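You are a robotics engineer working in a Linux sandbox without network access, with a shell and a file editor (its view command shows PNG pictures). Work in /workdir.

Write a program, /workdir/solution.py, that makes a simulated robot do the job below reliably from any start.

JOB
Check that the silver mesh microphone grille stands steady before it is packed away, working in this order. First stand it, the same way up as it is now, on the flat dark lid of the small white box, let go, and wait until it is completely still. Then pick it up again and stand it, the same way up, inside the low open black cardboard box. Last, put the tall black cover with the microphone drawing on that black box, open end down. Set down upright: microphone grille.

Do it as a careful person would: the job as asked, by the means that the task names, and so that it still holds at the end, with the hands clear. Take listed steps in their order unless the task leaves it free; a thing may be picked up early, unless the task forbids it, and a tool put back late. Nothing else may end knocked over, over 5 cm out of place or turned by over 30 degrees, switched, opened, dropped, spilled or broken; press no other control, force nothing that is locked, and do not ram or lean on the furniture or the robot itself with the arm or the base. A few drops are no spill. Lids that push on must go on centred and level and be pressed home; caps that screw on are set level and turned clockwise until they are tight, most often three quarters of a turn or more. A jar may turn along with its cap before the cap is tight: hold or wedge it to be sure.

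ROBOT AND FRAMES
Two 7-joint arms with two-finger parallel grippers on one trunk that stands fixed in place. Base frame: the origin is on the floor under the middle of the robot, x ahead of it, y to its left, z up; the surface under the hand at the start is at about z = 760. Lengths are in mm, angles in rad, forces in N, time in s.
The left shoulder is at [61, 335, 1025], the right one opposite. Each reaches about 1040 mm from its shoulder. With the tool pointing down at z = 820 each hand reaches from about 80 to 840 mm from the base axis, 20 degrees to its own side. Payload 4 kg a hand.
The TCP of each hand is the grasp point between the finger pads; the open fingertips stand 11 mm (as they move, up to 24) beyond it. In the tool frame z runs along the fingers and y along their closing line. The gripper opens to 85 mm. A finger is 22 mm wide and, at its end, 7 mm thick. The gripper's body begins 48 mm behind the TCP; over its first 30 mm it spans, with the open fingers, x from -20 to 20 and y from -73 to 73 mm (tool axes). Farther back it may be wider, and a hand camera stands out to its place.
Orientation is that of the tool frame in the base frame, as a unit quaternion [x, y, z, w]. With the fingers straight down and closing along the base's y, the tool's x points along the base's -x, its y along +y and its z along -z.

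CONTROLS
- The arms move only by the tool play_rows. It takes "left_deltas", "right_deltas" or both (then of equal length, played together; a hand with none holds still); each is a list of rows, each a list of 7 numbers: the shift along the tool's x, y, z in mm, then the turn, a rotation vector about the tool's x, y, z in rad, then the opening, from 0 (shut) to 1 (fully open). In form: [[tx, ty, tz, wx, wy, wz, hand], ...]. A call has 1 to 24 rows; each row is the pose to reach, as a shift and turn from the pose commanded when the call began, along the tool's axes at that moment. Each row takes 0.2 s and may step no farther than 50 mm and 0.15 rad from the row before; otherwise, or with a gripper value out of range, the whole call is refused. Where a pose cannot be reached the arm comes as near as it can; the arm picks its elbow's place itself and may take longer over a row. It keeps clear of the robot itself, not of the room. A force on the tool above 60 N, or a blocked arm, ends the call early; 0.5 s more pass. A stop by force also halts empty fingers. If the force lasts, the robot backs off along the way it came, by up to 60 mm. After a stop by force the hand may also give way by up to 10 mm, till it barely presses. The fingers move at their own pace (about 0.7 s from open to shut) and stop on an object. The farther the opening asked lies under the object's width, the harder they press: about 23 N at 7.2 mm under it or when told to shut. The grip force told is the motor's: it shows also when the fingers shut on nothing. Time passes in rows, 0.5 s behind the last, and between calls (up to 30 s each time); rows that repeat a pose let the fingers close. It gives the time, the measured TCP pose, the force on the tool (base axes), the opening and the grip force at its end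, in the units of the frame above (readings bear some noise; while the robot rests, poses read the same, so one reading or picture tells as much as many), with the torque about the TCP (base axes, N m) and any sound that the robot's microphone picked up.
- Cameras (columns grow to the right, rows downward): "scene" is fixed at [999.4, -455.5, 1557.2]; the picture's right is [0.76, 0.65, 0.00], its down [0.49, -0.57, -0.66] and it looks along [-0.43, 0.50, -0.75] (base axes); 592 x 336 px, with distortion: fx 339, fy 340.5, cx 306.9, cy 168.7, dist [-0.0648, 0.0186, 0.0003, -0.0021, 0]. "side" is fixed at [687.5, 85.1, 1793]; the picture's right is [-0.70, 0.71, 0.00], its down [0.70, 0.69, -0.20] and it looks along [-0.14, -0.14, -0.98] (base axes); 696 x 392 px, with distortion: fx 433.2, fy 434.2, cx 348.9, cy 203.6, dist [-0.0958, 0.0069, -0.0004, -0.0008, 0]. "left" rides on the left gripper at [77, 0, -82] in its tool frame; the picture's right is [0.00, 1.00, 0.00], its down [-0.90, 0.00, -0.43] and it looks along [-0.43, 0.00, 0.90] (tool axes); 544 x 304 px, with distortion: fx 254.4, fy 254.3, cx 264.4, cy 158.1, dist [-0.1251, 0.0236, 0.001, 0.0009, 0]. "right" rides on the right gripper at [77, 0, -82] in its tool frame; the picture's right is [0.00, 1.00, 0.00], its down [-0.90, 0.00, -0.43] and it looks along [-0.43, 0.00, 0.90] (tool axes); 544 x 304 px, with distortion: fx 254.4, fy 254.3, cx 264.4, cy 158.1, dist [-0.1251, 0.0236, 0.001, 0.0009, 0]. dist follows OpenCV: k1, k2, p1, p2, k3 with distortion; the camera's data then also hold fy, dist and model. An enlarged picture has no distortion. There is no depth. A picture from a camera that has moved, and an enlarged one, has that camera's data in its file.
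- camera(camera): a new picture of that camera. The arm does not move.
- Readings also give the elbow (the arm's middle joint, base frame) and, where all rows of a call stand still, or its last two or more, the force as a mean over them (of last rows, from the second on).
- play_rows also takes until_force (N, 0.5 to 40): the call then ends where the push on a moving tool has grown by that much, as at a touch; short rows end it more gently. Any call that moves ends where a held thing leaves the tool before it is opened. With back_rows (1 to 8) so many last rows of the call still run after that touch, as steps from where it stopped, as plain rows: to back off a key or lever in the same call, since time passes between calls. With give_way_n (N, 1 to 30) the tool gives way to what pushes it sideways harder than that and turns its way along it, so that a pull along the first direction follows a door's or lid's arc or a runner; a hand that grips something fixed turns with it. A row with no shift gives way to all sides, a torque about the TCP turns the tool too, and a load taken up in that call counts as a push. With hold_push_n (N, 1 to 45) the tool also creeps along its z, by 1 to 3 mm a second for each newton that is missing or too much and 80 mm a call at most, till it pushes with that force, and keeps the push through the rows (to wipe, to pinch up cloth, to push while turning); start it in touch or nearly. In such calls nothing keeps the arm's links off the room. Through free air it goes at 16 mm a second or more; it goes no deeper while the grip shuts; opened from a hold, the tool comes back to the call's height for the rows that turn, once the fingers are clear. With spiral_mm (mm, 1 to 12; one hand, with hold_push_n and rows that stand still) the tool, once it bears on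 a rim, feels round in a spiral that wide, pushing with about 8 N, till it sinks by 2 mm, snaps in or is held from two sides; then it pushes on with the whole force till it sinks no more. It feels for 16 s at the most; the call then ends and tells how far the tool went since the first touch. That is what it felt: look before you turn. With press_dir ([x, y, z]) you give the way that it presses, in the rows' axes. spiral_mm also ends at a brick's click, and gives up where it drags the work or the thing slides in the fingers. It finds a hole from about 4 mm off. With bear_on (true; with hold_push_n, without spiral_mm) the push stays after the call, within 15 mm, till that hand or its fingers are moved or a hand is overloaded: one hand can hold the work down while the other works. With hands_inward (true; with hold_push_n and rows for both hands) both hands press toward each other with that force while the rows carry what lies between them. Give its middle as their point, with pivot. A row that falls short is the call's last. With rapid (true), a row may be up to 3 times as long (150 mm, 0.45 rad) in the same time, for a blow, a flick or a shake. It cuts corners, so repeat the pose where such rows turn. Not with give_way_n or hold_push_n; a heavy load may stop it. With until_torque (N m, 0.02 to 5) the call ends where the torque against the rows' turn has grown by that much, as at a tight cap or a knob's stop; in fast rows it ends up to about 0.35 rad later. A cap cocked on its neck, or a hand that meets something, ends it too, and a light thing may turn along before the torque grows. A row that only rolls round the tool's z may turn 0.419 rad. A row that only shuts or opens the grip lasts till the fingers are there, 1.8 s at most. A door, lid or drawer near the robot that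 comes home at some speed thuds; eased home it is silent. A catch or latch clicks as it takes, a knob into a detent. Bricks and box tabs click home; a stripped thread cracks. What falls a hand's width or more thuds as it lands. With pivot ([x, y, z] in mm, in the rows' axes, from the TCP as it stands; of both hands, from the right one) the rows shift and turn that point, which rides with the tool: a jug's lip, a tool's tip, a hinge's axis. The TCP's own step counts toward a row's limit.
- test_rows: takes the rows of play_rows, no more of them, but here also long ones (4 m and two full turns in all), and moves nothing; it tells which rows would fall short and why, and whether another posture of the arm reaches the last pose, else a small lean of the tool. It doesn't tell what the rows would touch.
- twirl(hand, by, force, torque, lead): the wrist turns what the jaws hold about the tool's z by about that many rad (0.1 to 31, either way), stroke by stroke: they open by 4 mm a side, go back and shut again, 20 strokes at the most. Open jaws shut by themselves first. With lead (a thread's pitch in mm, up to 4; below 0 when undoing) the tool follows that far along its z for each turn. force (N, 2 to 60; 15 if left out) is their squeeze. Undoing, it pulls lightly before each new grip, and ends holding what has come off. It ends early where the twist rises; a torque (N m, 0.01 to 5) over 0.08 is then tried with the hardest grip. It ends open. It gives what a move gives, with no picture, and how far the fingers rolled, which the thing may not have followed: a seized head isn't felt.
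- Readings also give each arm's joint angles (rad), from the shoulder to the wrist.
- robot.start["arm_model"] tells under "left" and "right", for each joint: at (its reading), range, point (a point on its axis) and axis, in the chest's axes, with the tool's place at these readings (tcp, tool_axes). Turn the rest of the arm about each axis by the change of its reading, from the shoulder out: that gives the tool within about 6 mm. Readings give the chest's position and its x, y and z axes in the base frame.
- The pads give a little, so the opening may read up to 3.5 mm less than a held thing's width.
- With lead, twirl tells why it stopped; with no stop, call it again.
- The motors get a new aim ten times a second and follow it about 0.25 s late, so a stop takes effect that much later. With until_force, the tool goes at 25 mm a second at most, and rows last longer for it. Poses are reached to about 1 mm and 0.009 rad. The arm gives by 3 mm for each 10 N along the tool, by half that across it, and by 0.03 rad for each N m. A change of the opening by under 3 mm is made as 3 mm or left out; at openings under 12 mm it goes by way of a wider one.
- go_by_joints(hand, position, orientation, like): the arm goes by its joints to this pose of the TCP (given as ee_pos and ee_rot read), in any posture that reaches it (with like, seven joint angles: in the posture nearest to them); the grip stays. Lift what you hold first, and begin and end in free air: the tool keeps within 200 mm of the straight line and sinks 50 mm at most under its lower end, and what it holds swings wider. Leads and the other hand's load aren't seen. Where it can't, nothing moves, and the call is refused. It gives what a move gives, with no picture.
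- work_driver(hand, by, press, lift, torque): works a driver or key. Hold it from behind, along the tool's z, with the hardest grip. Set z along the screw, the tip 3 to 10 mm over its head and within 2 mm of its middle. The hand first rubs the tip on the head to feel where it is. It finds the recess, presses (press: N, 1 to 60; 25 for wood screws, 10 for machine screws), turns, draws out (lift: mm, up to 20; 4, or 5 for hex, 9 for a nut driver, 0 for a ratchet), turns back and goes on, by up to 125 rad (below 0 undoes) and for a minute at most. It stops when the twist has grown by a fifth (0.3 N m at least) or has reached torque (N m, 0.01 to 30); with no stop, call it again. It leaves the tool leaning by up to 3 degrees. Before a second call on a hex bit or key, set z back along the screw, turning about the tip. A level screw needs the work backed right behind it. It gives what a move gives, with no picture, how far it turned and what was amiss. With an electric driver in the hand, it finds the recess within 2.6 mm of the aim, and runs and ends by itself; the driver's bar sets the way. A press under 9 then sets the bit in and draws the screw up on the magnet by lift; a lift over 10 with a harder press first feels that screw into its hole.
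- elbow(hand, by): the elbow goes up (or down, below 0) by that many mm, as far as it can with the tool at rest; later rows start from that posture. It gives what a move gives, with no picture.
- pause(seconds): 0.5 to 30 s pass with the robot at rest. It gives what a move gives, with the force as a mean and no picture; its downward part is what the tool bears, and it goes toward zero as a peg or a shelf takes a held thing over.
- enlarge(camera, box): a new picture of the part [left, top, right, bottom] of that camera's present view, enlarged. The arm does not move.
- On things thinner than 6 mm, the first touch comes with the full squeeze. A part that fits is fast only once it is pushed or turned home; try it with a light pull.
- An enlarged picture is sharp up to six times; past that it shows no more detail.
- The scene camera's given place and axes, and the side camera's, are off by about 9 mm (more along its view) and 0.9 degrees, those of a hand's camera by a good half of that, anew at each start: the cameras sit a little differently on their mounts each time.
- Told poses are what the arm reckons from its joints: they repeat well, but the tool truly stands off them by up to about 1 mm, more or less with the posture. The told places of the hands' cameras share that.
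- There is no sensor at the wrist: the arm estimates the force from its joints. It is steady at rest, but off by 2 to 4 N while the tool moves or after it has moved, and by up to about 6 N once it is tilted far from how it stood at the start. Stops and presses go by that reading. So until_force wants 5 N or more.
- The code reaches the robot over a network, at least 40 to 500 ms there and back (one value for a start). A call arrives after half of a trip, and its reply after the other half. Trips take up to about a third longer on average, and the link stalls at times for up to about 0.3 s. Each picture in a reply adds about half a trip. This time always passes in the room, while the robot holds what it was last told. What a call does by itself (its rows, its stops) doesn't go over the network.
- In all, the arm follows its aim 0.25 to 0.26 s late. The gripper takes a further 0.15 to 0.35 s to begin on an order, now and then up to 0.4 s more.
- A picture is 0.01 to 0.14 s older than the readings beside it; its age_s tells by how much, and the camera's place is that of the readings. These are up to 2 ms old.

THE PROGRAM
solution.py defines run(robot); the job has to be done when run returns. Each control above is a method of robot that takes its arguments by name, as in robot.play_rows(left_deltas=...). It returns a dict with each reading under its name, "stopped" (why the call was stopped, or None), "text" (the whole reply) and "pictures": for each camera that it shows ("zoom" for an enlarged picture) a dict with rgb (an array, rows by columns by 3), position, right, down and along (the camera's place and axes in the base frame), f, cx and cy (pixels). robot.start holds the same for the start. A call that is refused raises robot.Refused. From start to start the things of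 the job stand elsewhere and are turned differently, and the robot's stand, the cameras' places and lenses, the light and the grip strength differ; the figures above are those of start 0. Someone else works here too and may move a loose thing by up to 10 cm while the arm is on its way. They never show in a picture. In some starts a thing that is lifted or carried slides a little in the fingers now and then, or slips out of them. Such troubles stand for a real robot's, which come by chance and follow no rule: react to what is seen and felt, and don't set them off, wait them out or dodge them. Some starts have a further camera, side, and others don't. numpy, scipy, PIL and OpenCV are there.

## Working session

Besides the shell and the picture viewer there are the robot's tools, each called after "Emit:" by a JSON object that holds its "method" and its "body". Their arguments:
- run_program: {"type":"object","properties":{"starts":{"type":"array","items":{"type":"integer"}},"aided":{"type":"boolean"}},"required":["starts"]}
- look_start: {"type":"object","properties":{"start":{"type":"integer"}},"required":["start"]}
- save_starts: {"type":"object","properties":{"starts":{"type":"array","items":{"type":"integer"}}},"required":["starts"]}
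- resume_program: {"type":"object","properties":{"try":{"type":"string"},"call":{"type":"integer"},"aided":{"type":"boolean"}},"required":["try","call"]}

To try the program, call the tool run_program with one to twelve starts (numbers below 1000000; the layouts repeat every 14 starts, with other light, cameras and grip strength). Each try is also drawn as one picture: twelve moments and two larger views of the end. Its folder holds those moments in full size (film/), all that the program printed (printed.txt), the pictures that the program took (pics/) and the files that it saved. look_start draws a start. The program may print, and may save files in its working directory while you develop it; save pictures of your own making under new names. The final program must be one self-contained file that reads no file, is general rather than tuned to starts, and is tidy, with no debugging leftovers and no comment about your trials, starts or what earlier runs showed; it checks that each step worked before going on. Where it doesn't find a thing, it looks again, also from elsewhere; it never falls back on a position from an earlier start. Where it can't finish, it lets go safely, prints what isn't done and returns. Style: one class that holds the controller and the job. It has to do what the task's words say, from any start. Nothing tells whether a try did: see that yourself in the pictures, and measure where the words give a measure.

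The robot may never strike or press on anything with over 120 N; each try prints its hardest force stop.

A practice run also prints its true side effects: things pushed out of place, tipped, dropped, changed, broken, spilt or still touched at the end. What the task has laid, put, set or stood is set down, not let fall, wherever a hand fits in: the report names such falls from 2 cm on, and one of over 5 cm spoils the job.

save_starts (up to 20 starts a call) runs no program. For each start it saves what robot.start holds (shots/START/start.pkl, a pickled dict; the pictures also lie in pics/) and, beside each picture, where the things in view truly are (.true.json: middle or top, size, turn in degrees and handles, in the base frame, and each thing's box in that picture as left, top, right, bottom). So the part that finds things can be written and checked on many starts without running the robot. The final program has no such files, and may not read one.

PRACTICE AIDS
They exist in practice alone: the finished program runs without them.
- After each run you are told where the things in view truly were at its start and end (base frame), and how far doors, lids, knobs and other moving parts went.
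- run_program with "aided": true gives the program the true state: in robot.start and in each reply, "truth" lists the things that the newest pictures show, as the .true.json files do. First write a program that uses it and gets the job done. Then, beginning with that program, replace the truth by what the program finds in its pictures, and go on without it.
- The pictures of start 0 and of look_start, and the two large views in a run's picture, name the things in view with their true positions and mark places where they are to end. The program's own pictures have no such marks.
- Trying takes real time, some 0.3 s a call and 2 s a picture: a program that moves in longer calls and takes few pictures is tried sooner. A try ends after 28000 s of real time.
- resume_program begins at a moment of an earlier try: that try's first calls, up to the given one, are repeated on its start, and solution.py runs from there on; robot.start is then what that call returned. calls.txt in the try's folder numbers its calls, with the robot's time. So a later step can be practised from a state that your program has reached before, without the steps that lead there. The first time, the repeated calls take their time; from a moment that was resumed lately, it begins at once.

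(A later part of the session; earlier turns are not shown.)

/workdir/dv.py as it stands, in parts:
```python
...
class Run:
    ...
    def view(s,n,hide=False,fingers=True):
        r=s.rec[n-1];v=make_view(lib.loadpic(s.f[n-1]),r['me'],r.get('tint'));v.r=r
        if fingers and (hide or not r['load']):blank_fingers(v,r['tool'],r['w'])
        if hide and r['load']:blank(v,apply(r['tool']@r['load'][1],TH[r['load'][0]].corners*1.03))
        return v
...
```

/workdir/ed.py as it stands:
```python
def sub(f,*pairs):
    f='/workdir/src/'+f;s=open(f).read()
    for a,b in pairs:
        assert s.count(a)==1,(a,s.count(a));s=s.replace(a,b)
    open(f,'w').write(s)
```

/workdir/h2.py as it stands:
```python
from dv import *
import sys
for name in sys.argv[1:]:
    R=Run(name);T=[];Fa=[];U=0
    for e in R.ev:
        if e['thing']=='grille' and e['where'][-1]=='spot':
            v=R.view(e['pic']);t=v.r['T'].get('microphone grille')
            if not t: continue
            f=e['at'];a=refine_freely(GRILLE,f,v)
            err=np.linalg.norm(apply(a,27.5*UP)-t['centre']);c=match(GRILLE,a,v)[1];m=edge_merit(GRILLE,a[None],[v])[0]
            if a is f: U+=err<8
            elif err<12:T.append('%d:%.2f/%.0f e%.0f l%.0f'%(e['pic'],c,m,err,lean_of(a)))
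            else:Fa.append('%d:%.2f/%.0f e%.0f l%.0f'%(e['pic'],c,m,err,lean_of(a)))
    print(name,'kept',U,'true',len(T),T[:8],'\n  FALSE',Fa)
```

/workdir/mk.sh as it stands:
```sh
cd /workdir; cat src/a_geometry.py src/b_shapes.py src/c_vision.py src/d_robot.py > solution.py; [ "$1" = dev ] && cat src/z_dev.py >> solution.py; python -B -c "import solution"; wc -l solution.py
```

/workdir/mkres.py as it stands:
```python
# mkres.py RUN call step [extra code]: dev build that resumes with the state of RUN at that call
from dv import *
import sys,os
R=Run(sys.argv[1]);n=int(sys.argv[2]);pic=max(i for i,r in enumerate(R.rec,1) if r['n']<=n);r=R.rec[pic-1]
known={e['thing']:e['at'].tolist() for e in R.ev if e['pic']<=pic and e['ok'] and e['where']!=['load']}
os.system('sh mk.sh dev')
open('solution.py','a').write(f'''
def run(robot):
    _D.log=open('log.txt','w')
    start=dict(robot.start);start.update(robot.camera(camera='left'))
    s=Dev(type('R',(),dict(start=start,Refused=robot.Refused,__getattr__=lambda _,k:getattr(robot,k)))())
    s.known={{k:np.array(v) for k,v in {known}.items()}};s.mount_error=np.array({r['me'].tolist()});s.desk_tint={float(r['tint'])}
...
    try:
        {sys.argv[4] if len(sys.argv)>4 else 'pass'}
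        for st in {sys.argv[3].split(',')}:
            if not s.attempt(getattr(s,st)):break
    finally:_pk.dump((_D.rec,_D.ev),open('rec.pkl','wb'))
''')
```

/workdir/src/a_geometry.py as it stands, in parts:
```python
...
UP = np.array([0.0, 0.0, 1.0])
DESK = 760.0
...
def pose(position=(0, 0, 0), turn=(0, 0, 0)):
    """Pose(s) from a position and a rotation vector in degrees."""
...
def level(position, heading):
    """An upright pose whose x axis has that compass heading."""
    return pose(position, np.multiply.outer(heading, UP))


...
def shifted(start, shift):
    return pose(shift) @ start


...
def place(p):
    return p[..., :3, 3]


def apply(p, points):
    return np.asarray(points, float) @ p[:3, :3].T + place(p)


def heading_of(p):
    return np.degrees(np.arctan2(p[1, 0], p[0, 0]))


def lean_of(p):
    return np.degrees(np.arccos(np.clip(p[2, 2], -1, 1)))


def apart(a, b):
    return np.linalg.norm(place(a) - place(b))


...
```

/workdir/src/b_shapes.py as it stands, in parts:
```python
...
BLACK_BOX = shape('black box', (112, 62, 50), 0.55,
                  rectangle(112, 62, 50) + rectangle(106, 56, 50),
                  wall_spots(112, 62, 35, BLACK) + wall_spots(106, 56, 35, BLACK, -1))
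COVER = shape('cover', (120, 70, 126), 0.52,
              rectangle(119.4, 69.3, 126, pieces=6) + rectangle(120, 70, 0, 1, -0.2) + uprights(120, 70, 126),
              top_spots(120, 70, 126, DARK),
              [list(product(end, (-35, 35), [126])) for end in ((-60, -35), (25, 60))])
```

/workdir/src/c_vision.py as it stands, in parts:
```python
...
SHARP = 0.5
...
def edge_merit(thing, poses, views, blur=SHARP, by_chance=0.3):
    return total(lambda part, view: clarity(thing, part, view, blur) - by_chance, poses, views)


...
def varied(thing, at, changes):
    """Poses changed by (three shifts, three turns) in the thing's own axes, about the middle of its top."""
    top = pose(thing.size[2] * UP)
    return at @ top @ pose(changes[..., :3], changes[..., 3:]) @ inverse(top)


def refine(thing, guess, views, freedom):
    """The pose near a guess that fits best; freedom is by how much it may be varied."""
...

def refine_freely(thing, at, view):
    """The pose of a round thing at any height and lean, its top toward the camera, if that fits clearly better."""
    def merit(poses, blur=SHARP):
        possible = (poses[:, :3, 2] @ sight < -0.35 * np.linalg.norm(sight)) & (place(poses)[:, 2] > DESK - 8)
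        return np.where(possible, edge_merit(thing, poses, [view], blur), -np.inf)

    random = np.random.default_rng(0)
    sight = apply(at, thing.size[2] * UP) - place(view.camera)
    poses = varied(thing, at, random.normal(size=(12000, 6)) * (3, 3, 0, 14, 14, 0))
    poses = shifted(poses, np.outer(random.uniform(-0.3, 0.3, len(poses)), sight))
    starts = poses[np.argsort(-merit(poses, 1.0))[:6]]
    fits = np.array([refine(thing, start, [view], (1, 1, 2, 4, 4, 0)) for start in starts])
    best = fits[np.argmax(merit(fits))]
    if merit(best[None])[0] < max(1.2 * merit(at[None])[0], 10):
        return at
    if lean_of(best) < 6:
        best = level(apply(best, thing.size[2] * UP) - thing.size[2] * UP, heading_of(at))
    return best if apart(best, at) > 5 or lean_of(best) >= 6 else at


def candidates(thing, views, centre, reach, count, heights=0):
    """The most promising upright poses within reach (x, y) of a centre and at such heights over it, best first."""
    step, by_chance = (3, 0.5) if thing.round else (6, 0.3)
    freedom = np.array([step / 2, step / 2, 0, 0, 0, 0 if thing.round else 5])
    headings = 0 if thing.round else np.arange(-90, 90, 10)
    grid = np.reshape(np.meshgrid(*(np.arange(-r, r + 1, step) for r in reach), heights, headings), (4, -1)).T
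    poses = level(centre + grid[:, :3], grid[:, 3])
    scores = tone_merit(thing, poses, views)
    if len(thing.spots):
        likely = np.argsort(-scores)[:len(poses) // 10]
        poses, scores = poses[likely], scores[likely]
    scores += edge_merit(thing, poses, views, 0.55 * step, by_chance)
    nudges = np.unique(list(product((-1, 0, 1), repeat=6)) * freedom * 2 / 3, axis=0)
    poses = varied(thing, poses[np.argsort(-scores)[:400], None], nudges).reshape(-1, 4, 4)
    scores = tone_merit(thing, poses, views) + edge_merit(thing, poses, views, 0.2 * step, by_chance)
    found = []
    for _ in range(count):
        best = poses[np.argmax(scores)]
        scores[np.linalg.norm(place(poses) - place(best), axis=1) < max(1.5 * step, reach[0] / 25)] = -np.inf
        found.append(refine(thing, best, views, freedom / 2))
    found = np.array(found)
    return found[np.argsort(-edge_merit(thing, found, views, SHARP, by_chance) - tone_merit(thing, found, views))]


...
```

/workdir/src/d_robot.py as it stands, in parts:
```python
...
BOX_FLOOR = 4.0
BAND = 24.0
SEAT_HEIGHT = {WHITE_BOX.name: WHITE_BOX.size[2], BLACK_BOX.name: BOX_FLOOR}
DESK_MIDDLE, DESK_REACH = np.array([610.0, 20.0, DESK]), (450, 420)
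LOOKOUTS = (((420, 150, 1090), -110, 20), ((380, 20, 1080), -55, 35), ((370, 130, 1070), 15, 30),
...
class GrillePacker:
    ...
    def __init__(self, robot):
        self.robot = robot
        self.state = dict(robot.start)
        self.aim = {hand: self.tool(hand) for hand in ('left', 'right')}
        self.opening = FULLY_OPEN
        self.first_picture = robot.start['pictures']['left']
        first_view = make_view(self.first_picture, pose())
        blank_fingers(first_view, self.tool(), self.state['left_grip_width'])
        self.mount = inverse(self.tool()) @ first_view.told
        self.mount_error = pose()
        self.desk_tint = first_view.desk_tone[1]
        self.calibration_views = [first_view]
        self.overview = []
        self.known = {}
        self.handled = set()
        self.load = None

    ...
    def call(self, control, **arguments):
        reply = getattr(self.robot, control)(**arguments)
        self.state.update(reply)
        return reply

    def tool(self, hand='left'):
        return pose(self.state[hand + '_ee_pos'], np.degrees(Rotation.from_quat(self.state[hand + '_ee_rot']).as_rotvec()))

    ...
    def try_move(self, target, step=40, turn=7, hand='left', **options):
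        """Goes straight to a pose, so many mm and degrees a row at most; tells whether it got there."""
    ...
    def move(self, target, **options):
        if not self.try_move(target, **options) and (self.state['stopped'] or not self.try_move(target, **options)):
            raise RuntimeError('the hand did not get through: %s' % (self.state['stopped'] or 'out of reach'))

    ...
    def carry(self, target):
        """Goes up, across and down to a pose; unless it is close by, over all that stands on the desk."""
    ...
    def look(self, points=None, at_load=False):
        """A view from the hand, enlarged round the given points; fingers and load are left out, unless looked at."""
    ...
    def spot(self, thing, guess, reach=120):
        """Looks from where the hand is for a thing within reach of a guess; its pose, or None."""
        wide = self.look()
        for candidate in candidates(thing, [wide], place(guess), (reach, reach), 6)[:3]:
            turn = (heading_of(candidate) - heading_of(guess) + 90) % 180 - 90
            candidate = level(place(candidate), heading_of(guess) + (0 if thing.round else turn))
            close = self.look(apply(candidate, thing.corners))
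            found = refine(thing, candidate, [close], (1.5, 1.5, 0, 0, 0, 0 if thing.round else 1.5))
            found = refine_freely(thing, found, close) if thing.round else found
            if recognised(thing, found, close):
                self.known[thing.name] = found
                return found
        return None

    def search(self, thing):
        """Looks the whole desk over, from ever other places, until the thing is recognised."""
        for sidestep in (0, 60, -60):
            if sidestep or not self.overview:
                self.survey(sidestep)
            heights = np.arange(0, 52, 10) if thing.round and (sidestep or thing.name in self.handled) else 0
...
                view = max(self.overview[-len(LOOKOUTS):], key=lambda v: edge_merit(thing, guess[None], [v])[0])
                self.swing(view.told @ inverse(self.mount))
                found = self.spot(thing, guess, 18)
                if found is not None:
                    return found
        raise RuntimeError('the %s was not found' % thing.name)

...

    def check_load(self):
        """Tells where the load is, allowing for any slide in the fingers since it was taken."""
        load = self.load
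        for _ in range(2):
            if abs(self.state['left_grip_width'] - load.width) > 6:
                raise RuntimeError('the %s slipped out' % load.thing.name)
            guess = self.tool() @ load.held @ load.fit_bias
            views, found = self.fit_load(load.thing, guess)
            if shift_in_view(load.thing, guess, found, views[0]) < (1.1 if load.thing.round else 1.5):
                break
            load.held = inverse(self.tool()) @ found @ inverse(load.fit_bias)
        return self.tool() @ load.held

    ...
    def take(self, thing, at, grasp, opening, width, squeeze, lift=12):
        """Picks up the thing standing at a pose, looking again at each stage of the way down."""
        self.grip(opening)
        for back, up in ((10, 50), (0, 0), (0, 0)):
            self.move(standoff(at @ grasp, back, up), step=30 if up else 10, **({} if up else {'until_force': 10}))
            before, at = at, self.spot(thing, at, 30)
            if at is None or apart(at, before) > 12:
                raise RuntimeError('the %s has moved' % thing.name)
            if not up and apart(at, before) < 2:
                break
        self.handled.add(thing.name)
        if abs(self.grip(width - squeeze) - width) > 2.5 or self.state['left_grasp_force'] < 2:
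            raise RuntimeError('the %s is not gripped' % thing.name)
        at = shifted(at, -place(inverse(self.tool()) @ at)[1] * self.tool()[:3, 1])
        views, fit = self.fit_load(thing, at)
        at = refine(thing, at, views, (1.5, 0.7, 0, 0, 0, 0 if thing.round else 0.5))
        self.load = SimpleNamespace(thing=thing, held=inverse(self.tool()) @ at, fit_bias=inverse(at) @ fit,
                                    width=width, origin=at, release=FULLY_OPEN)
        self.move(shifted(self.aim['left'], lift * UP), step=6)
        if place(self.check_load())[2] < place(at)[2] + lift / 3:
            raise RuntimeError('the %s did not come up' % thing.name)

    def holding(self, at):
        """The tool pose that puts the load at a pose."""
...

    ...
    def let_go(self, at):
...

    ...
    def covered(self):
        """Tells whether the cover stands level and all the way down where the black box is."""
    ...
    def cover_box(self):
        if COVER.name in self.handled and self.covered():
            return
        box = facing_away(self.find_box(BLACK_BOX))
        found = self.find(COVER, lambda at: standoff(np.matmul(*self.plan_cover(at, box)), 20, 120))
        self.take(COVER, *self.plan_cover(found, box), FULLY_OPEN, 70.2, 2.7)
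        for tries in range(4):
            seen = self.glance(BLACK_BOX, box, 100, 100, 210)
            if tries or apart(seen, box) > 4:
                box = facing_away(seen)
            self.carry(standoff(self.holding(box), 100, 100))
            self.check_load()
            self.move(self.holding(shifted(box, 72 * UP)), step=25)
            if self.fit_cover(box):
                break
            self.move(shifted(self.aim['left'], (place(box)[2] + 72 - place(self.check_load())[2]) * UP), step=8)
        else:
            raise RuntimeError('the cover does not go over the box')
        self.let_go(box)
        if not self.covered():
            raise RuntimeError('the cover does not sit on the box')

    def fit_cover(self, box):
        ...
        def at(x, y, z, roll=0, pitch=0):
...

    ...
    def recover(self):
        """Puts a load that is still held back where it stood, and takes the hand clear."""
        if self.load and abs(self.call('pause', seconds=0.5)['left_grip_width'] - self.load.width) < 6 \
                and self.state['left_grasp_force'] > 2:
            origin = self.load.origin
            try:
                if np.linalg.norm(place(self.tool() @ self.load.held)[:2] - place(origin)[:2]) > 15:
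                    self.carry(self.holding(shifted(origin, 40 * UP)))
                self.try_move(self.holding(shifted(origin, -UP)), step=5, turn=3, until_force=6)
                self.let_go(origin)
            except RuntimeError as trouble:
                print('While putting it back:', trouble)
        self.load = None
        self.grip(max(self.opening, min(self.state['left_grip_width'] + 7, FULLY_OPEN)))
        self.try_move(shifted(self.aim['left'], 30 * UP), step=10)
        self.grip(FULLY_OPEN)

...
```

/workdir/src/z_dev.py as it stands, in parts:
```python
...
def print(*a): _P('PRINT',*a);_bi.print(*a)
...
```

```bash
cd /workdir
python - <<'E'
from ed import sub
s=open('src/c_vision.py').read()
a=s.index('def refine_freely');b=s.index('def candidates')
s=s[:a]+'''def refine_freely(thing, at, view):
    """The pose at any height and lean, with the top toward the camera, if that fits clearly better than the given."""
    def merit(poses, blur=SHARP):
        possible = (poses[:, :3, 2] @ sight < -0.35 * np.linalg.norm(sight)) & (place(poses)[:, 2] > DESK - 8)
        return np.where(possible, edge_merit(thing, poses, [view], blur), -np.inf)

    random = np.random.default_rng(0)
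    sight = apply(at, thing.size[2] * UP) - place(view.camera)
    spread = np.array([3, 3, 6, 14, 14, 0] if thing.round else [12, 12, 15, 9, 9, 9])
    poses = varied(thing, at, random.normal(size=(15000, 6)) * spread * (1, 1, 0, 1, 1, 1))
    poses = shifted(poses, np.outer(random.uniform(-0.3, 0.3, len(poses)), sight))
    starts = poses[np.argsort(-merit(poses, spread[0] / 3))[:8]]
    fits = np.array([refine(thing, start, [view], spread / 3) for start in starts])
    best = refine(thing, fits[np.argmax(merit(fits))], [view], spread / 9)
    if merit(best[None])[0] < max(1.2 * merit(at[None])[0], 10):
        return at
    if lean_of(best) < (6 if thing.round else 2):
        best = level(apply(best, thing.size[2] * UP) - thing.size[2] * UP, heading_of(best))
    return best if apart(best, at) > 5 or lean_of(best) > 1 else at


'''+s[b:]
open('src/c_vision.py','w').write(s)
sub('d_robot.py',
("        self.handled = set()\n","        self.fallen = set()\n"),
('''        wide = self.look()
        for candidate in candidates(thing, [wide], place(guess), (reach, reach), 6)[:3]:
''','''        fallen = thing.name in self.fallen
        heights = FALL_HEIGHTS + DESK - place(guess)[2] if fallen else 0
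        for candidate in candidates(thing, [self.look()], place(guess), (reach, reach), 6, heights)[:3]:
'''),
('''            close = self.look(apply(candidate, thing.corners))
''','''            close = self.look(apply(candidate, thing.corners * (1.2 if fallen else 1)))
'''),
("found = refine_freely(thing, found, close) if thing.round else found","found = refine_freely(thing, found, close) if thing.round or fallen else found"),
("heights = np.arange(0, 52, 10) if thing.round and (sidestep or thing.name in self.handled) else 0","heights = FALL_HEIGHTS if thing.name in self.fallen or thing.round and sidestep else 0"),
("BAND = 24.0\n","BAND = 24.0\nFALL_HEIGHTS = np.array([0, 17, 34, 51])\n"),
("        self.handled.add(thing.name)\n",""),
('''        self.move(shifted(self.aim['left'], lift * UP), step=6)
''','''        self.fallen.discard(thing.name)
        self.move(shifted(self.aim['left'], lift * UP), step=6)
'''),
('''            if abs(self.state['left_grip_width'] - load.width) > 6:
                raise''','''            if not self.still_holds():
                raise'''),
('''    def check_load(self):''','''    def still_holds(self):
        return abs(self.state['left_grip_width'] - self.load.width) < 6 and self.state['left_grasp_force'] > 1.5

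    def check_load(self):'''),
("        if COVER.name in self.handled and self.covered():","        if apart(self.known.get(COVER.name, pose()), self.known[BLACK_BOX.name]) < 60 and self.covered():"),
('''        self.let_go(box)
        if not self.covered():
''','''        self.let_go(box)
        if not self.covered():
            self.fallen.add(COVER.name)
'''),
('''        """Puts a load that is still held back where it stood, and takes the hand clear."""
        if self.load and abs(self.call('pause', seconds=0.5)['left_grip_width'] - self.load.width) < 6 \\
                and self.state['left_grasp_force'] > 2:
            origin = self.load.origin
            try:
                if np.linalg.norm(place(self.tool() @ self.load.held)[:2] - place(origin)[:2]) > 15:
                    self.carry(self.holding(shifted(origin, 40 * UP)))
                self.try_move(self.holding(shifted(origin, -UP)), step=5, turn=3, until_force=6)
                self.let_go(origin)
            except RuntimeError as trouble:
                print('While putting it back:', trouble)
        self.load = None
''','''        """Puts a load that is still held back where it stood, or notes where it was lost, and takes the hand clear."""
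        self.call('pause', seconds=1)
        if self.load and self.still_holds():
            origin = self.load.origin
            with suppress(RuntimeError):
                if np.linalg.norm(place(self.tool() @ self.load.held)[:2] - place(origin)[:2]) > 15:
                    self.carry(self.holding(shifted(origin, 40 * UP)))
                self.try_move(self.holding(shifted(origin, -UP)), step=5, turn=3, until_force=6)
                self.let_go(origin)
        if self.load:
            lost = self.tool() @ self.load.held
            self.known[self.load.thing.name] = level((*place(lost)[:2], DESK + FALL_HEIGHTS.mean()), heading_of(lost))
            self.fallen.add(self.load.thing.name)
        self.load = None
'''))
E
grep -n "handled" src/*.py mkres.py; sed -i "s/s.handled={{'grille'}};//" mkres.py; python h2.py 020_start40 020_start30
```

```text
mkres.py:13:    s.calibrate=lambda v:None;s.opening=min(85,start['left_grip_width']);s.handled={{'grille'}};_D.n={n}
020_start40 kept 9 true 36 ['48:0.72/16 e2 l18', '61:0.66/15 e3 l18', '62:0.65/14 e2 l18', '63:0.64/14 e4 l18', '78:0.64/14 e4 l17', '79:0.63/14 e3 l17', '80:0.63/14 e3 l17', '103:0.67/15 e4 l17'] 
  FALSE ['267:0.56/11 e49 l28']
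020_start30 kept 10 true 0 [] 
  FALSE []
```

```bash
cd /workdir; cat mk.sh; wc -l src/*.py; cat src/d_robot.py
```

```text
cd /workdir; cat src/a_geometry.py src/b_shapes.py src/c_vision.py src/d_robot.py > solution.py; [ "$1" = dev ] && cat src/z_dev.py >> solution.py; python -B -c "import solution"; wc -l solution.py
   78 src/a_geometry.py
   71 src/b_shapes.py
  244 src/c_vision.py
  576 src/d_robot.py
   17 src/x1.py
   29 src/x2.py
   45 src/z_dev.py
 1060 total


# ---------------------------------------------------------------- the arm and its grasps

SHOULDER = np.array([61.0, 335.0, 1025.0])
UPPER_ARM, FOREARM, HAND = 421.0, 314.0, 310.0
FULLY_OPEN = 85.0
CRUISE = 970.0
TILTS = (55, 60, 50, 65, 45, 70)
BOX_FLOOR = 4.0
BAND = 24.0
FALL_HEIGHTS = np.array([0, 17, 34, 51])
SEAT_HEIGHT = {WHITE_BOX.name: WHITE_BOX.size[2], BLACK_BOX.name: BOX_FLOOR}
DESK_MIDDLE, DESK_REACH = np.array([610.0, 20.0, DESK]), (450, 420)
LOOKOUTS = (((420, 150, 1090), -110, 20), ((380, 20, 1080), -55, 35), ((370, 130, 1070), 15, 30),
            ((640, -130, 1020), -5, 55), ((600, 40, 1040), -25, 52))
HAND_OUTLINE = np.array([(0, y, z) for z, half in ((20, 42), (-20, 50), (-50, 70), (-80, 70), (-120, 45), (-170, 45))
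                         for y in (-half, 0, half)])


def strain(tool):
    """Zero where the left arm, elbow up, holds this tool pose with ease; else roughly by how much not."""
    wrist = apply(tool, (0, 0, -HAND))
    span = np.linalg.norm(wrist - SHOULDER)
    out = (wrist - SHOULDER) / span
    raised = (UP - out * out[2]) / np.linalg.norm(out[:2])
    along = (UPPER_ARM ** 2 - FOREARM ** 2 + span ** 2) / (2 * span)
    forearm = (span - along) * out - raised * np.sqrt(max(0, UPPER_ARM ** 2 - along ** 2))
    bend = np.degrees(np.arccos(forearm @ tool[:3, 2] / np.linalg.norm(forearm)))
    excess = (span - 715, 300 - span, 190 - wrist[0], 3 * (bend - 100), 3 * (abs(heading_of(tool) + 60) - 95))
    return np.maximum(excess, 0).sum()


def clearance(tool, thing, at):
    """About how near the hand comes to a box."""
    outside = np.abs(apply(inverse(at) @ tool, HAND_OUTLINE) - thing.size[2] / 2 * UP) - thing.size / 2 - 20 * UP
    return np.linalg.norm(np.maximum(outside, 0), axis=1).min()


def standoff(tool, back, up, right=0):
    """A pose drawn back from another, along its level heading."""
    return shifted(tool, apply(level((0, 0, 0), heading_of(tool)), (-back, -right, up)))


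def close_by(a, b):
    return np.linalg.norm((place(a) - place(b))[:2]) < 170 and np.linalg.norm(turn_between(a, b)) < 30


def facing_away(at):
    """The same box pose, with its x axis pointing away from the shoulder."""
    return at if at[:3, 0] @ (place(at) - SHOULDER) > 0 else at @ level((0, 0, 0), 180)


def bearing(at):
    """The heading from the shoulder to a pose."""
    dx, dy, _ = place(at) - SHOULDER
    return np.degrees(np.arctan2(dy, dx))


def band_grasp(tilt):
    """The tool's pose, in the grille's frame, with the pads on its widest part."""
    return aimed((0, 0, BAND - 1), 0, tilt) @ pose((0, 0, -8.7))


def collar_grasp(tilt):
    """The pads on the grille's collar, their lowest corners at its lower edge."""
    return aimed((1, 0, 47), 0, tilt) @ pose((11, 0, -23.7))


def cover_grasp(tilt):
    """The pads on the cover's sides, reaching over its near top edge."""
    return aimed((-COVER.size[0] / 2, 0, COVER.size[2]), 0, tilt) @ pose((0, 0, 26))


class GrillePacker:
    """The controller and the job.  A step that goes wrong raises RuntimeError and is tried anew."""

    def __init__(self, robot):
        self.robot = robot
        self.state = dict(robot.start)
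        self.aim = {hand: self.tool(hand) for hand in ('left', 'right')}
        self.opening = FULLY_OPEN
        self.first_picture = robot.start['pictures']['left']
        first_view = make_view(self.first_picture, pose())
        blank_fingers(first_view, self.tool(), self.state['left_grip_width'])
        self.mount = inverse(self.tool()) @ first_view.told
        self.mount_error = pose()
        self.desk_tint = first_view.desk_tone[1]
        self.calibration_views = [first_view]
        self.overview = []
        self.known = {}
        self.fallen = set()
        self.load = None

    # ------------------------------------------------------------ moving

    def call(self, control, **arguments):
        reply = getattr(self.robot, control)(**arguments)
        self.state.update(reply)
        return reply

    def tool(self, hand='left'):
        return pose(self.state[hand + '_ee_pos'], np.degrees(Rotation.from_quat(self.state[hand + '_ee_rot']).as_rotvec()))

    def rows(self, poses, hand='left'):
        opening = self.opening / FULLY_OPEN if hand == 'left' else 1.0
        aim = self.aim[hand]
        return {hand + '_deltas': [np.r_[place(inverse(aim) @ p), np.radians(turn_between(aim, p)), opening].tolist()
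                                   for p in poses]}

    def try_move(self, target, step=40, turn=7, hand='left', **options):
        """Goes straight to a pose, so many mm and degrees a row at most; tells whether it got there."""
        start = self.aim[hand]
        count = int(np.ceil(max(apart(start, target) / step, np.linalg.norm(turn_between(start, target)) / turn, 1)))
        way = [between(start, target, (i + 1) / count) for i in range(count)]
        for first in range(0, count, 24):
            leg = way[first:first + 24]
            stopped = self.call('play_rows', **self.rows(leg, hand), **options)['stopped']
            if not stopped and apart(self.tool(hand), leg[-1]) > 2.5:
                self.call('pause', seconds=1)
            tool = self.tool(hand)
            if stopped or apart(tool, leg[-1]) > 4 or np.linalg.norm(turn_between(tool, leg[-1])) > 2:
                self.aim[hand] = tool
                return False
            self.aim[hand] = between(leg[-1], tool, 0.4)
        return True

    def move(self, target, **options):
        if not self.try_move(target, **options) and (self.state['stopped'] or not self.try_move(target, **options)):
            raise RuntimeError('the hand did not get through: %s' % (self.state['stopped'] or 'out of reach'))

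    def grip(self, opening):
        self.opening = opening
        self.call('play_rows', **self.rows([self.aim['left']]))
        return self.state['left_grip_width']

    def rise(self, height=CRUISE):
        """Goes up to a height, and a little back where straight up is out of reach."""
        aim = self.aim['left']
        climb = height - place(aim)[2]
        if climb > 2:
            self.try_move(min((standoff(aim, back * climb, climb) for back in (0, 0.15, 0.3)), key=strain))
            if self.state['stopped']:
                raise RuntimeError('the hand did not get up: %s' % self.state['stopped'])

    def carry(self, target):
        """Goes up, across and down to a pose; unless it is close by, over all that stands on the desk."""
        start = self.aim['left']
        height = max(place(start)[2], place(target)[2], 0 if close_by(start, target) else CRUISE)
        self.rise(height)
        self.move(shifted(target, (height - place(target)[2]) * UP), step=30, turn=6)
        if place(target)[2] < height - 2:
            self.move(target, step=25)

    def swing(self, target):
        """Takes the empty hand to a pose, the arm ending with elbow up and wrist unwound."""
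        if close_by(self.aim['left'], target):
            return self.carry(target)
        self.rise()
        self.leave_far_side()
        over = standoff(target, max(place(target)[0] - 640, 0), max(CRUISE + 20 - place(target)[2], 0))
        like = [-np.radians(bearing(over @ pose((0, 0, -HAND)))), 0.6, 0, 1.7, 0, 0, 0]
        try:
            self.call('go_by_joints', hand='left', position=place(over).tolist(), like=like,
                      orientation=Rotation.from_matrix(over[:3, :3]).as_quat().tolist())
            self.aim['left'] = self.tool()
        except self.robot.Refused:
            self.move(over)
        if apart(self.aim['left'], target) > 3:
            self.move(target)

    def leave_far_side(self):
        """Draws the hand back from the crowded far side of the desk."""
        aim = self.aim['left']
        if place(aim)[0] > 660:
            self.move(standoff(aim, place(aim)[0] - 640, max(CRUISE + 20 - place(aim)[2], 0)))

    # ------------------------------------------------------------ looking

    def look(self, points=None, at_load=False):
        """A view from the hand, enlarged round the given points; fingers and load are left out, unless looked at."""
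        width, height = self.first_picture['rgb'].shape[1::-1]
        half = np.array([width, height]) / 2
        zoom = 1
        if points is not None:
            points = apply(inverse(self.tool() @ self.mount @ self.mount_error), points)
            pixels = cv2.projectPoints(points, np.zeros(3), np.zeros(3), lens_of(self.first_picture),
                                       np.array(self.first_picture['dist']))[0][:, 0]
            zoom = np.clip(np.min(2 * half / (np.ptp(pixels, axis=0) * 1.15 + 10)), 1, 6)
        if zoom < 1.3:
            picture = self.call('camera', camera='left')['pictures']['left']
        else:
            middle = np.clip((pixels.min(0) + pixels.max(0)) / 2, half / zoom, 2 * half - half / zoom)
            box = [int(n) for n in (*(middle - half / zoom), *(middle + half / zoom))]
            picture = self.call('enlarge', camera='left', box=box)['pictures']['zoom']
        view = make_view(picture, self.mount_error, self.desk_tint)
        if not at_load:
            blank_fingers(view, self.tool(), self.state['left_grip_width'])
            if self.load:
                blank(view, apply(self.tool() @ self.load.held, self.load.thing.edges.reshape(-1, 3) * 1.04))
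        return view

    def calibrate(self, views):
        self.calibration_views += views
        self.mount_error = mount_error(self.calibration_views)
        for view in self.calibration_views:
            view.camera = view.told @ self.mount_error

    def survey(self, sidestep=0):
        self.overview = [] if self.known or sidestep else self.calibration_views[:1]
        self.grip(FULLY_OPEN)
        views = []
        for position, heading, tilt in LOOKOUTS:
            self.swing(aimed(np.add(position, (0, sidestep, 0)), heading, tilt))
            views.append(self.look())
        self.overview += views
        self.calibrate(views if len(self.calibration_views) < 12 else [])

    def spot(self, thing, guess, reach=120):
        """Looks from where the hand is for a thing within reach of a guess; its pose, or None."""
        fallen = thing.name in self.fallen
        heights = FALL_HEIGHTS + DESK - place(guess)[2] if fallen else 0
        for candidate in candidates(thing, [self.look()], place(guess), (reach, reach), 6, heights)[:3]:
            turn = (heading_of(candidate) - heading_of(guess) + 90) % 180 - 90
            candidate = level(place(candidate), heading_of(guess) + (0 if thing.round else turn))
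            close = self.look(apply(candidate, thing.corners * (1.2 if fallen else 1)))
            found = refine(thing, candidate, [close], (1.5, 1.5, 0, 0, 0, 0 if thing.round else 1.5))
            found = refine_freely(thing, found, close) if thing.round or fallen else found
            if recognised(thing, found, close):
                self.known[thing.name] = found
                return found
        return None

    def search(self, thing):
        """Looks the whole desk over, from ever other places, until the thing is recognised."""
        for sidestep in (0, 60, -60):
            if sidestep or not self.overview:
                self.survey(sidestep)
            heights = FALL_HEIGHTS if thing.name in self.fallen or thing.round and sidestep else 0
            for guess in candidates(thing, self.overview, DESK_MIDDLE, DESK_REACH, 8, heights)[:4]:
                view = max(self.overview[-len(LOOKOUTS):], key=lambda v: edge_merit(thing, guess[None], [v])[0])
                self.swing(view.told @ inverse(self.mount))
                found = self.spot(thing, guess, 18)
                if found is not None:
                    return found
        raise RuntimeError('the %s was not found' % thing.name)

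    def find(self, thing, viewpoint):
        """Goes to viewpoint(the thing's pose) and measures the thing from there."""
        guess = self.known.get(thing.name)
        for _ in range(4):
            guess = self.search(thing) if guess is None else guess
            self.swing(viewpoint(guess))
            found = self.spot(thing, guess)
            if found is None:
                self.overview = []
                del self.known[thing.name]
            elif apart(found, guess) < 15:
                return found
            guess = found
        raise RuntimeError('the %s does not stay in sight' % thing.name)

    def fit_load(self, thing, guess):
        """Close views of a thing in the fingers, and the pose that fits them best."""
        views = [self.look(apply(guess, part), at_load=True) for part in (thing.corners, *thing.details)]
        freedom = np.array([1.5, 0.7, 1.5, 0, 2, 0 if thing.round else 0.5])
        found = refine_widely(thing, guess, views, freedom, (3, 1, 3, 1, 4, 1))
        if match(thing, found, views[0])[1] < 0.9 * thing.least_clarity:
            raise RuntimeError('the %s does not show in the fingers' % thing.name)
        return views, refine(thing, found, views, freedom / 2)

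    def still_holds(self):
        return abs(self.state['left_grip_width'] - self.load.width) < 6 and self.state['left_grasp_force'] > 1.5

    def check_load(self):
        """Tells where the load is, allowing for any slide in the fingers since it was taken."""
        load = self.load
        for _ in range(2):
            if not self.still_holds():
                raise RuntimeError('the %s slipped out' % load.thing.name)
            guess = self.tool() @ load.held @ load.fit_bias
            views, found = self.fit_load(load.thing, guess)
            if shift_in_view(load.thing, guess, found, views[0]) < (1.1 if load.thing.round else 1.5):
                break
            load.held = inverse(self.tool()) @ found @ inverse(load.fit_bias)
        return self.tool() @ load.held

    # ------------------------------------------------------------ picking and placing

    def take(self, thing, at, grasp, opening, width, squeeze, lift=12):
        """Picks up the thing standing at a pose, looking again at each stage of the way down."""
        self.grip(opening)
        for back, up in ((10, 50), (0, 0), (0, 0)):
            self.move(standoff(at @ grasp, back, up), step=30 if up else 10, **({} if up else {'until_force': 10}))
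            before, at = at, self.spot(thing, at, 30)
            if at is None or apart(at, before) > 12:
                raise RuntimeError('the %s has moved' % thing.name)
            if not up and apart(at, before) < 2:
                break
        if abs(self.grip(width - squeeze) - width) > 2.5 or self.state['left_grasp_force'] < 2:
            raise RuntimeError('the %s is not gripped' % thing.name)
        at = shifted(at, -place(inverse(self.tool()) @ at)[1] * self.tool()[:3, 1])
        views, fit = self.fit_load(thing, at)
        at = refine(thing, at, views, (1.5, 0.7, 0, 0, 0, 0 if thing.round else 0.5))
        self.load = SimpleNamespace(thing=thing, held=inverse(self.tool()) @ at, fit_bias=inverse(at) @ fit,
                                    width=width, origin=at, release=FULLY_OPEN)
        self.fallen.discard(thing.name)
        self.move(shifted(self.aim['left'], lift * UP), step=6)
        if place(self.check_load())[2] < place(at)[2] + lift / 3:
            raise RuntimeError('the %s did not come up' % thing.name)

    def holding(self, at):
        """The tool pose that puts the load at a pose."""
        return at @ inverse(self.load.held)

    def glance(self, box, goal, back, up, right):
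        """Measures a box anew, from a place where the load does not hide it."""
        self.carry(standoff(self.holding(goal), back, up, right))
        self.check_load()
        at = self.spot(box, self.known[box.name])
        if at is None:
            raise RuntimeError('the %s is gone from its place' % box.name)
        return at

    def still_there(self, box):
        """Tells whether what shows of a box beside the load is where it was."""
        at = self.known[box.name]
        view = self.look(apply(at, box.corners))
        seen = refine(box, at, [view], (1.5, 1.5, 0, 0, 0, 0.7))
        return recognised(box, seen, view, 0.12) and apart(seen, at) < 3

    def confirm(self, box, goal_on, height):
        """The grille's goal on a box, once the box has been seen twice in the same place."""
        at = self.known[box.name]
        if apart(self.tool(), at) < 200 and self.still_there(box):
            return goal_on(at)
        for _ in range(4):
            self.carry(standoff(self.holding(goal_on(at)), 80, height))
            self.check_load()
            if self.still_there(box):
                return goal_on(at)
            before, at = at, self.glance(box, goal_on(at), 130, height + 30, 110)
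            if apart(at, before) < 3:
                return goal_on(at)
        raise RuntimeError('the %s keeps moving' % box.name)

    def set_down(self, at, height):
        """Lowers the grille from some height over its place till it is felt to stand there, and lets go."""
        over = shifted(at, height * UP)
        for _ in range(3):
            self.carry(self.holding(over))
            if apart(self.check_load(), over) > 2.5:
                self.move(self.holding(over), step=5, turn=2)
            if self.try_move(self.holding(shifted(at, 11 * UP)), step=10, turn=3, until_force=8):
                self.check_load()
                if self.try_move(self.holding(shifted(at, -9 * UP)), step=2.5, turn=2, until_force=5):
                    continue
            felt = self.check_load()
            if abs(place(felt)[2] - place(at)[2]) < 5 and lean_of(felt) < 10:
                return self.let_go(level(place(felt), heading_of(at)))
        raise RuntimeError('the grille did not come down on its place')

    def let_go(self, at):
        self.known[self.load.thing.name] = at
        self.grip(self.load.release)
        self.load = None
        self.move(shifted(self.aim['left'], 25 * UP), step=8)

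    # ------------------------------------------------------------ the job

    def rests_at(self, box, grille):
        """Tells whether the grille is on the white box's lid, or on the black box's floor."""
        x, y, z = np.abs(apply(inverse(self.known[box.name]) @ grille, BAND * UP) - (SEAT_HEIGHT[box.name] + BAND) * UP)
        return x < box.size[0] / 2 - 15 and y < box.size[1] / 2 - 15 and z < 12

    def stands_at(self, box, grille):
        return grille is not None and self.rests_at(box, grille) and lean_of(grille) < 8

    def plan_grille(self, at, grasp, goal):
        """The grille's pose, turned to the heading best for taking it to a goal, and the grasp."""
        def cost(option):
            heading, tilt = option
            tool = turned(at, heading) @ grasp(tilt)
            crowding = sum(max(0, 30 - clearance(tool, thing, self.known[thing.name])) for thing in in_the_way)
            strains = strain(tool) + strain(standoff(tool, 50, CRUISE - place(tool)[2])) + strain(goal @ grasp(tilt))
            return 5 * strains + 10 * crowding + abs(heading - heading_of(goal)) + 3 * abs(tilt - TILTS[0])

        boxes = [box for box in (WHITE_BOX, BLACK_BOX) if box.name in self.known]
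        in_the_way = [COVER] * (COVER.name in self.known) + boxes * (not any(self.rests_at(box, at) for box in boxes))
        heading, tilt = min(product(heading_of(goal) + np.arange(-130, 70, 10), TILTS), key=cost)
        return turned(at, heading), grasp(tilt)

    def find_grille(self, goal):
        def viewpoint(at):
            tool = np.matmul(*self.plan_grille(at, band_grasp, goal))
            return standoff(tool, 50, CRUISE - 15 - place(tool)[2])

        at = self.find(GRILLE, viewpoint)
        if self.stands_at(BLACK_BOX, at):
            at[2, 3] = DESK + BOX_FLOOR
        return at

    def take_grille(self, at, goal, by_collar):
        """Takes the grille by its widest part, or by its collar, which leaves the fingers above the black box."""
        grasp, opening, width, lift = (collar_grasp, 48, 31.4, 5) if by_collar else (band_grasp, 66, 47.4, 12)
        self.take(GRILLE, *self.plan_grille(at, grasp, goal), opening, width, 4, lift)
        self.load.release = width + (7 if by_collar else 17)

    def find_box(self, box):
        return self.find(box, lambda at: standoff(aimed(place(at), bearing(at), TILTS[0]), 100, 180))

    def stand_on_lid(self):
        def on_lid(box):
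            return level(place(box) + WHITE_BOX.size[2] * UP, bearing(box))

        goal = on_lid(self.find_box(WHITE_BOX))
        self.calibrate([self.look()])
        at = self.find_grille(goal)
        self.take_grille(at, goal, by_collar=self.rests_at(BLACK_BOX, at))
        self.set_down(self.confirm(WHITE_BOX, on_lid, 35), 25)
        self.move(standoff(self.aim['left'], 40, 40), step=20)
        self.wait_till_still(self.known[GRILLE.name])

    def wait_till_still(self, goal):
        before = None
        for _ in range(8):
            self.call('pause', seconds=2)
            now = self.spot(GRILLE, goal, 36)
            if not self.stands_at(WHITE_BOX, now):
                break
            if before is not None and apart(before, now) < 0.4:
                return
            before = now
        raise RuntimeError('the grille does not stand still on the lid')

    def stand_in_box(self):
        def in_box(box):
            return facing_away(box) @ pose((-15, 0, BOX_FLOOR))

        goal = in_box(self.find_box(BLACK_BOX))
        at = self.find_grille(goal)
        inside = self.rests_at(BLACK_BOX, at)
        if not inside and not self.stands_at(WHITE_BOX, at):
            self.stand_on_lid()
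            at = self.find_grille(goal)
        self.take_grille(at, goal, by_collar=True)
        goal = goal if inside else self.confirm(BLACK_BOX, in_box, 60)
        self.set_down(goal, max(place(self.tool() @ self.load.held)[2] - place(goal)[2], 12))
        self.grip(FULLY_OPEN)
        self.find_box(BLACK_BOX)
        self.calibrate([self.look()])
        if not self.stands_at(BLACK_BOX, self.spot(GRILLE, self.known[GRILLE.name], 36)):
            raise RuntimeError('the grille does not stand in the black box')

    def plan_cover(self, at, box):
        """The cover's pose, turned to the end best for taking it to the box, and the grasp."""
        def cost(option):
            grasp = cover_grasp(option[1])
            tool = option[0] @ grasp
            strains = strain(tool) + strain(standoff(tool, 20, 120)) + strain(shifted(box @ grasp, 70 * UP))
            return strains + abs(option[1] - TILTS[0])

        at, tilt = min(product((at, at @ level((0, 0, 0), 180)), TILTS), key=cost)
        return at, cover_grasp(tilt)

    def covered(self):
        """Tells whether the cover stands level and all the way down where the black box is."""
        box = facing_away(self.known[BLACK_BOX.name])
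        seat = box @ pose(BOX_FLOOR * UP)
        self.swing(standoff(seat @ cover_grasp(TILTS[0]), 50, 70))
        view = self.look(apply(seat, COVER.corners))
        cover = refine_widely(COVER, seat, [view], np.array([3, 2, 2, 1, 1, 1.5]), 2)
        top = apply(inverse(seat) @ cover, COVER.size[2] * UP) - COVER.size[2] * UP
        still_open = recognised(BLACK_BOX, refine(BLACK_BOX, box, [view], (4, 4, 0, 0, 0, 2)), view)
        return (recognised(COVER, cover, view) and not still_open
                and np.all(np.abs(top) < (15, 12, 6)) and lean_of(cover) < 5)

    def cover_box(self):
        if apart(self.known.get(COVER.name, pose()), self.known[BLACK_BOX.name]) < 60 and self.covered():
            return
        box = facing_away(self.find_box(BLACK_BOX))
        found = self.find(COVER, lambda at: standoff(np.matmul(*self.plan_cover(at, box)), 20, 120))
        self.take(COVER, *self.plan_cover(found, box), FULLY_OPEN, 70.2, 2.7)
        for tries in range(4):
            seen = self.glance(BLACK_BOX, box, 100, 100, 210)
            if tries or apart(seen, box) > 4:
                box = facing_away(seen)
            self.carry(standoff(self.holding(box), 100, 100))
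            self.check_load()
            self.move(self.holding(shifted(box, 72 * UP)), step=25)
            if self.fit_cover(box):
                break
            self.move(shifted(self.aim['left'], (place(box)[2] + 72 - place(self.check_load())[2]) * UP), step=8)
        else:
            raise RuntimeError('the cover does not go over the box')
        self.let_go(box)
        if not self.covered():
            self.fallen.add(COVER.name)
            raise RuntimeError('the cover does not sit on the box')

    def fit_cover(self, box):
        """Hooks the leaning cover over a corner of the box, levels it and slides it home; tells whether it went."""
        corner = np.array([-56, -31, 0.0])

        def at(x, y, z, roll=0, pitch=0):
            return self.holding(box @ pose(corner + (x, y, BLACK_BOX.size[2] + z), (roll, -pitch, 0)) @ pose(-corner))

        self.move(at(-4, -3, 9, 7, 4), step=8, turn=2)
        self.check_load()
        held = self.load.held
        for stage in ((-4, -3, -5, 7, 4), (3, -3, -5, 7, 4), (2.5, -3, -5, 7), (2.5, 3, -5, 7), (2.2, 2.4, -5), (2, 2, -16)):
            if not self.try_move(at(*stage), step=2.5, turn=1, until_force=7):
                return False
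        self.check_load()
        if apart(held, self.load.held) > 4:
            return False
        self.try_move(at(2, 2, BOX_FLOOR - BLACK_BOX.size[2] - 4), step=4, turn=1, until_force=6)
        return place(self.check_load())[2] < DESK + BOX_FLOOR + 3

    def recover(self):
        """Puts a load that is still held back where it stood, or notes where it was lost, and takes the hand clear."""
        self.call('pause', seconds=1)
        if self.load and self.still_holds():
            origin = self.load.origin
            with suppress(RuntimeError):
                if np.linalg.norm(place(self.tool() @ self.load.held)[:2] - place(origin)[:2]) > 15:
                    self.carry(self.holding(shifted(origin, 40 * UP)))
                self.try_move(self.holding(shifted(origin, -UP)), step=5, turn=3, until_force=6)
                self.let_go(origin)
        if self.load:
            lost = self.tool() @ self.load.held
            self.known[self.load.thing.name] = level((*place(lost)[:2], DESK + FALL_HEIGHTS.mean()), heading_of(lost))
            self.fallen.add(self.load.thing.name)
        self.load = None
        self.grip(max(self.opening, min(self.state['left_grip_width'] + 7, FULLY_OPEN)))
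        self.try_move(shifted(self.aim['left'], 30 * UP), step=10)
        self.grip(FULLY_OPEN)

    def attempt(self, step):
        troubles = RuntimeError, ValueError, self.robot.Refused
        for _ in range(5):
            try:
                step()
                return True
            except troubles as trouble:
                print('Setback:', trouble)
                with suppress(*troubles):
                    self.recover()
        return False

    def prepare(self):
        self.move(aimed((420, -400, 1330), 160, -45), hand='right')
        for thing in (WHITE_BOX, BLACK_BOX, COVER, GRILLE):
            if thing.name not in self.known:
                self.search(thing)

    def withdraw(self):
        self.rise()
        self.leave_far_side()

    def run(self):
        steps = ((self.prepare, 'finding the things'),
                 (self.stand_on_lid, 'standing the grille on the white box'),
                 (self.stand_in_box, 'standing the grille in the black box'),
                 (self.cover_box, 'putting the cover on the black box'))
        for number, (step, _) in enumerate(steps):
            if not self.attempt(step):
                print('Not done:', '; '.join(name for _, name in steps[number:]))
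                break
        else:
            print('Done: the grille stood steady and is packed under its cover.')
        self.attempt(self.withdraw)


def run(robot):
    GrillePacker(robot).run()
```

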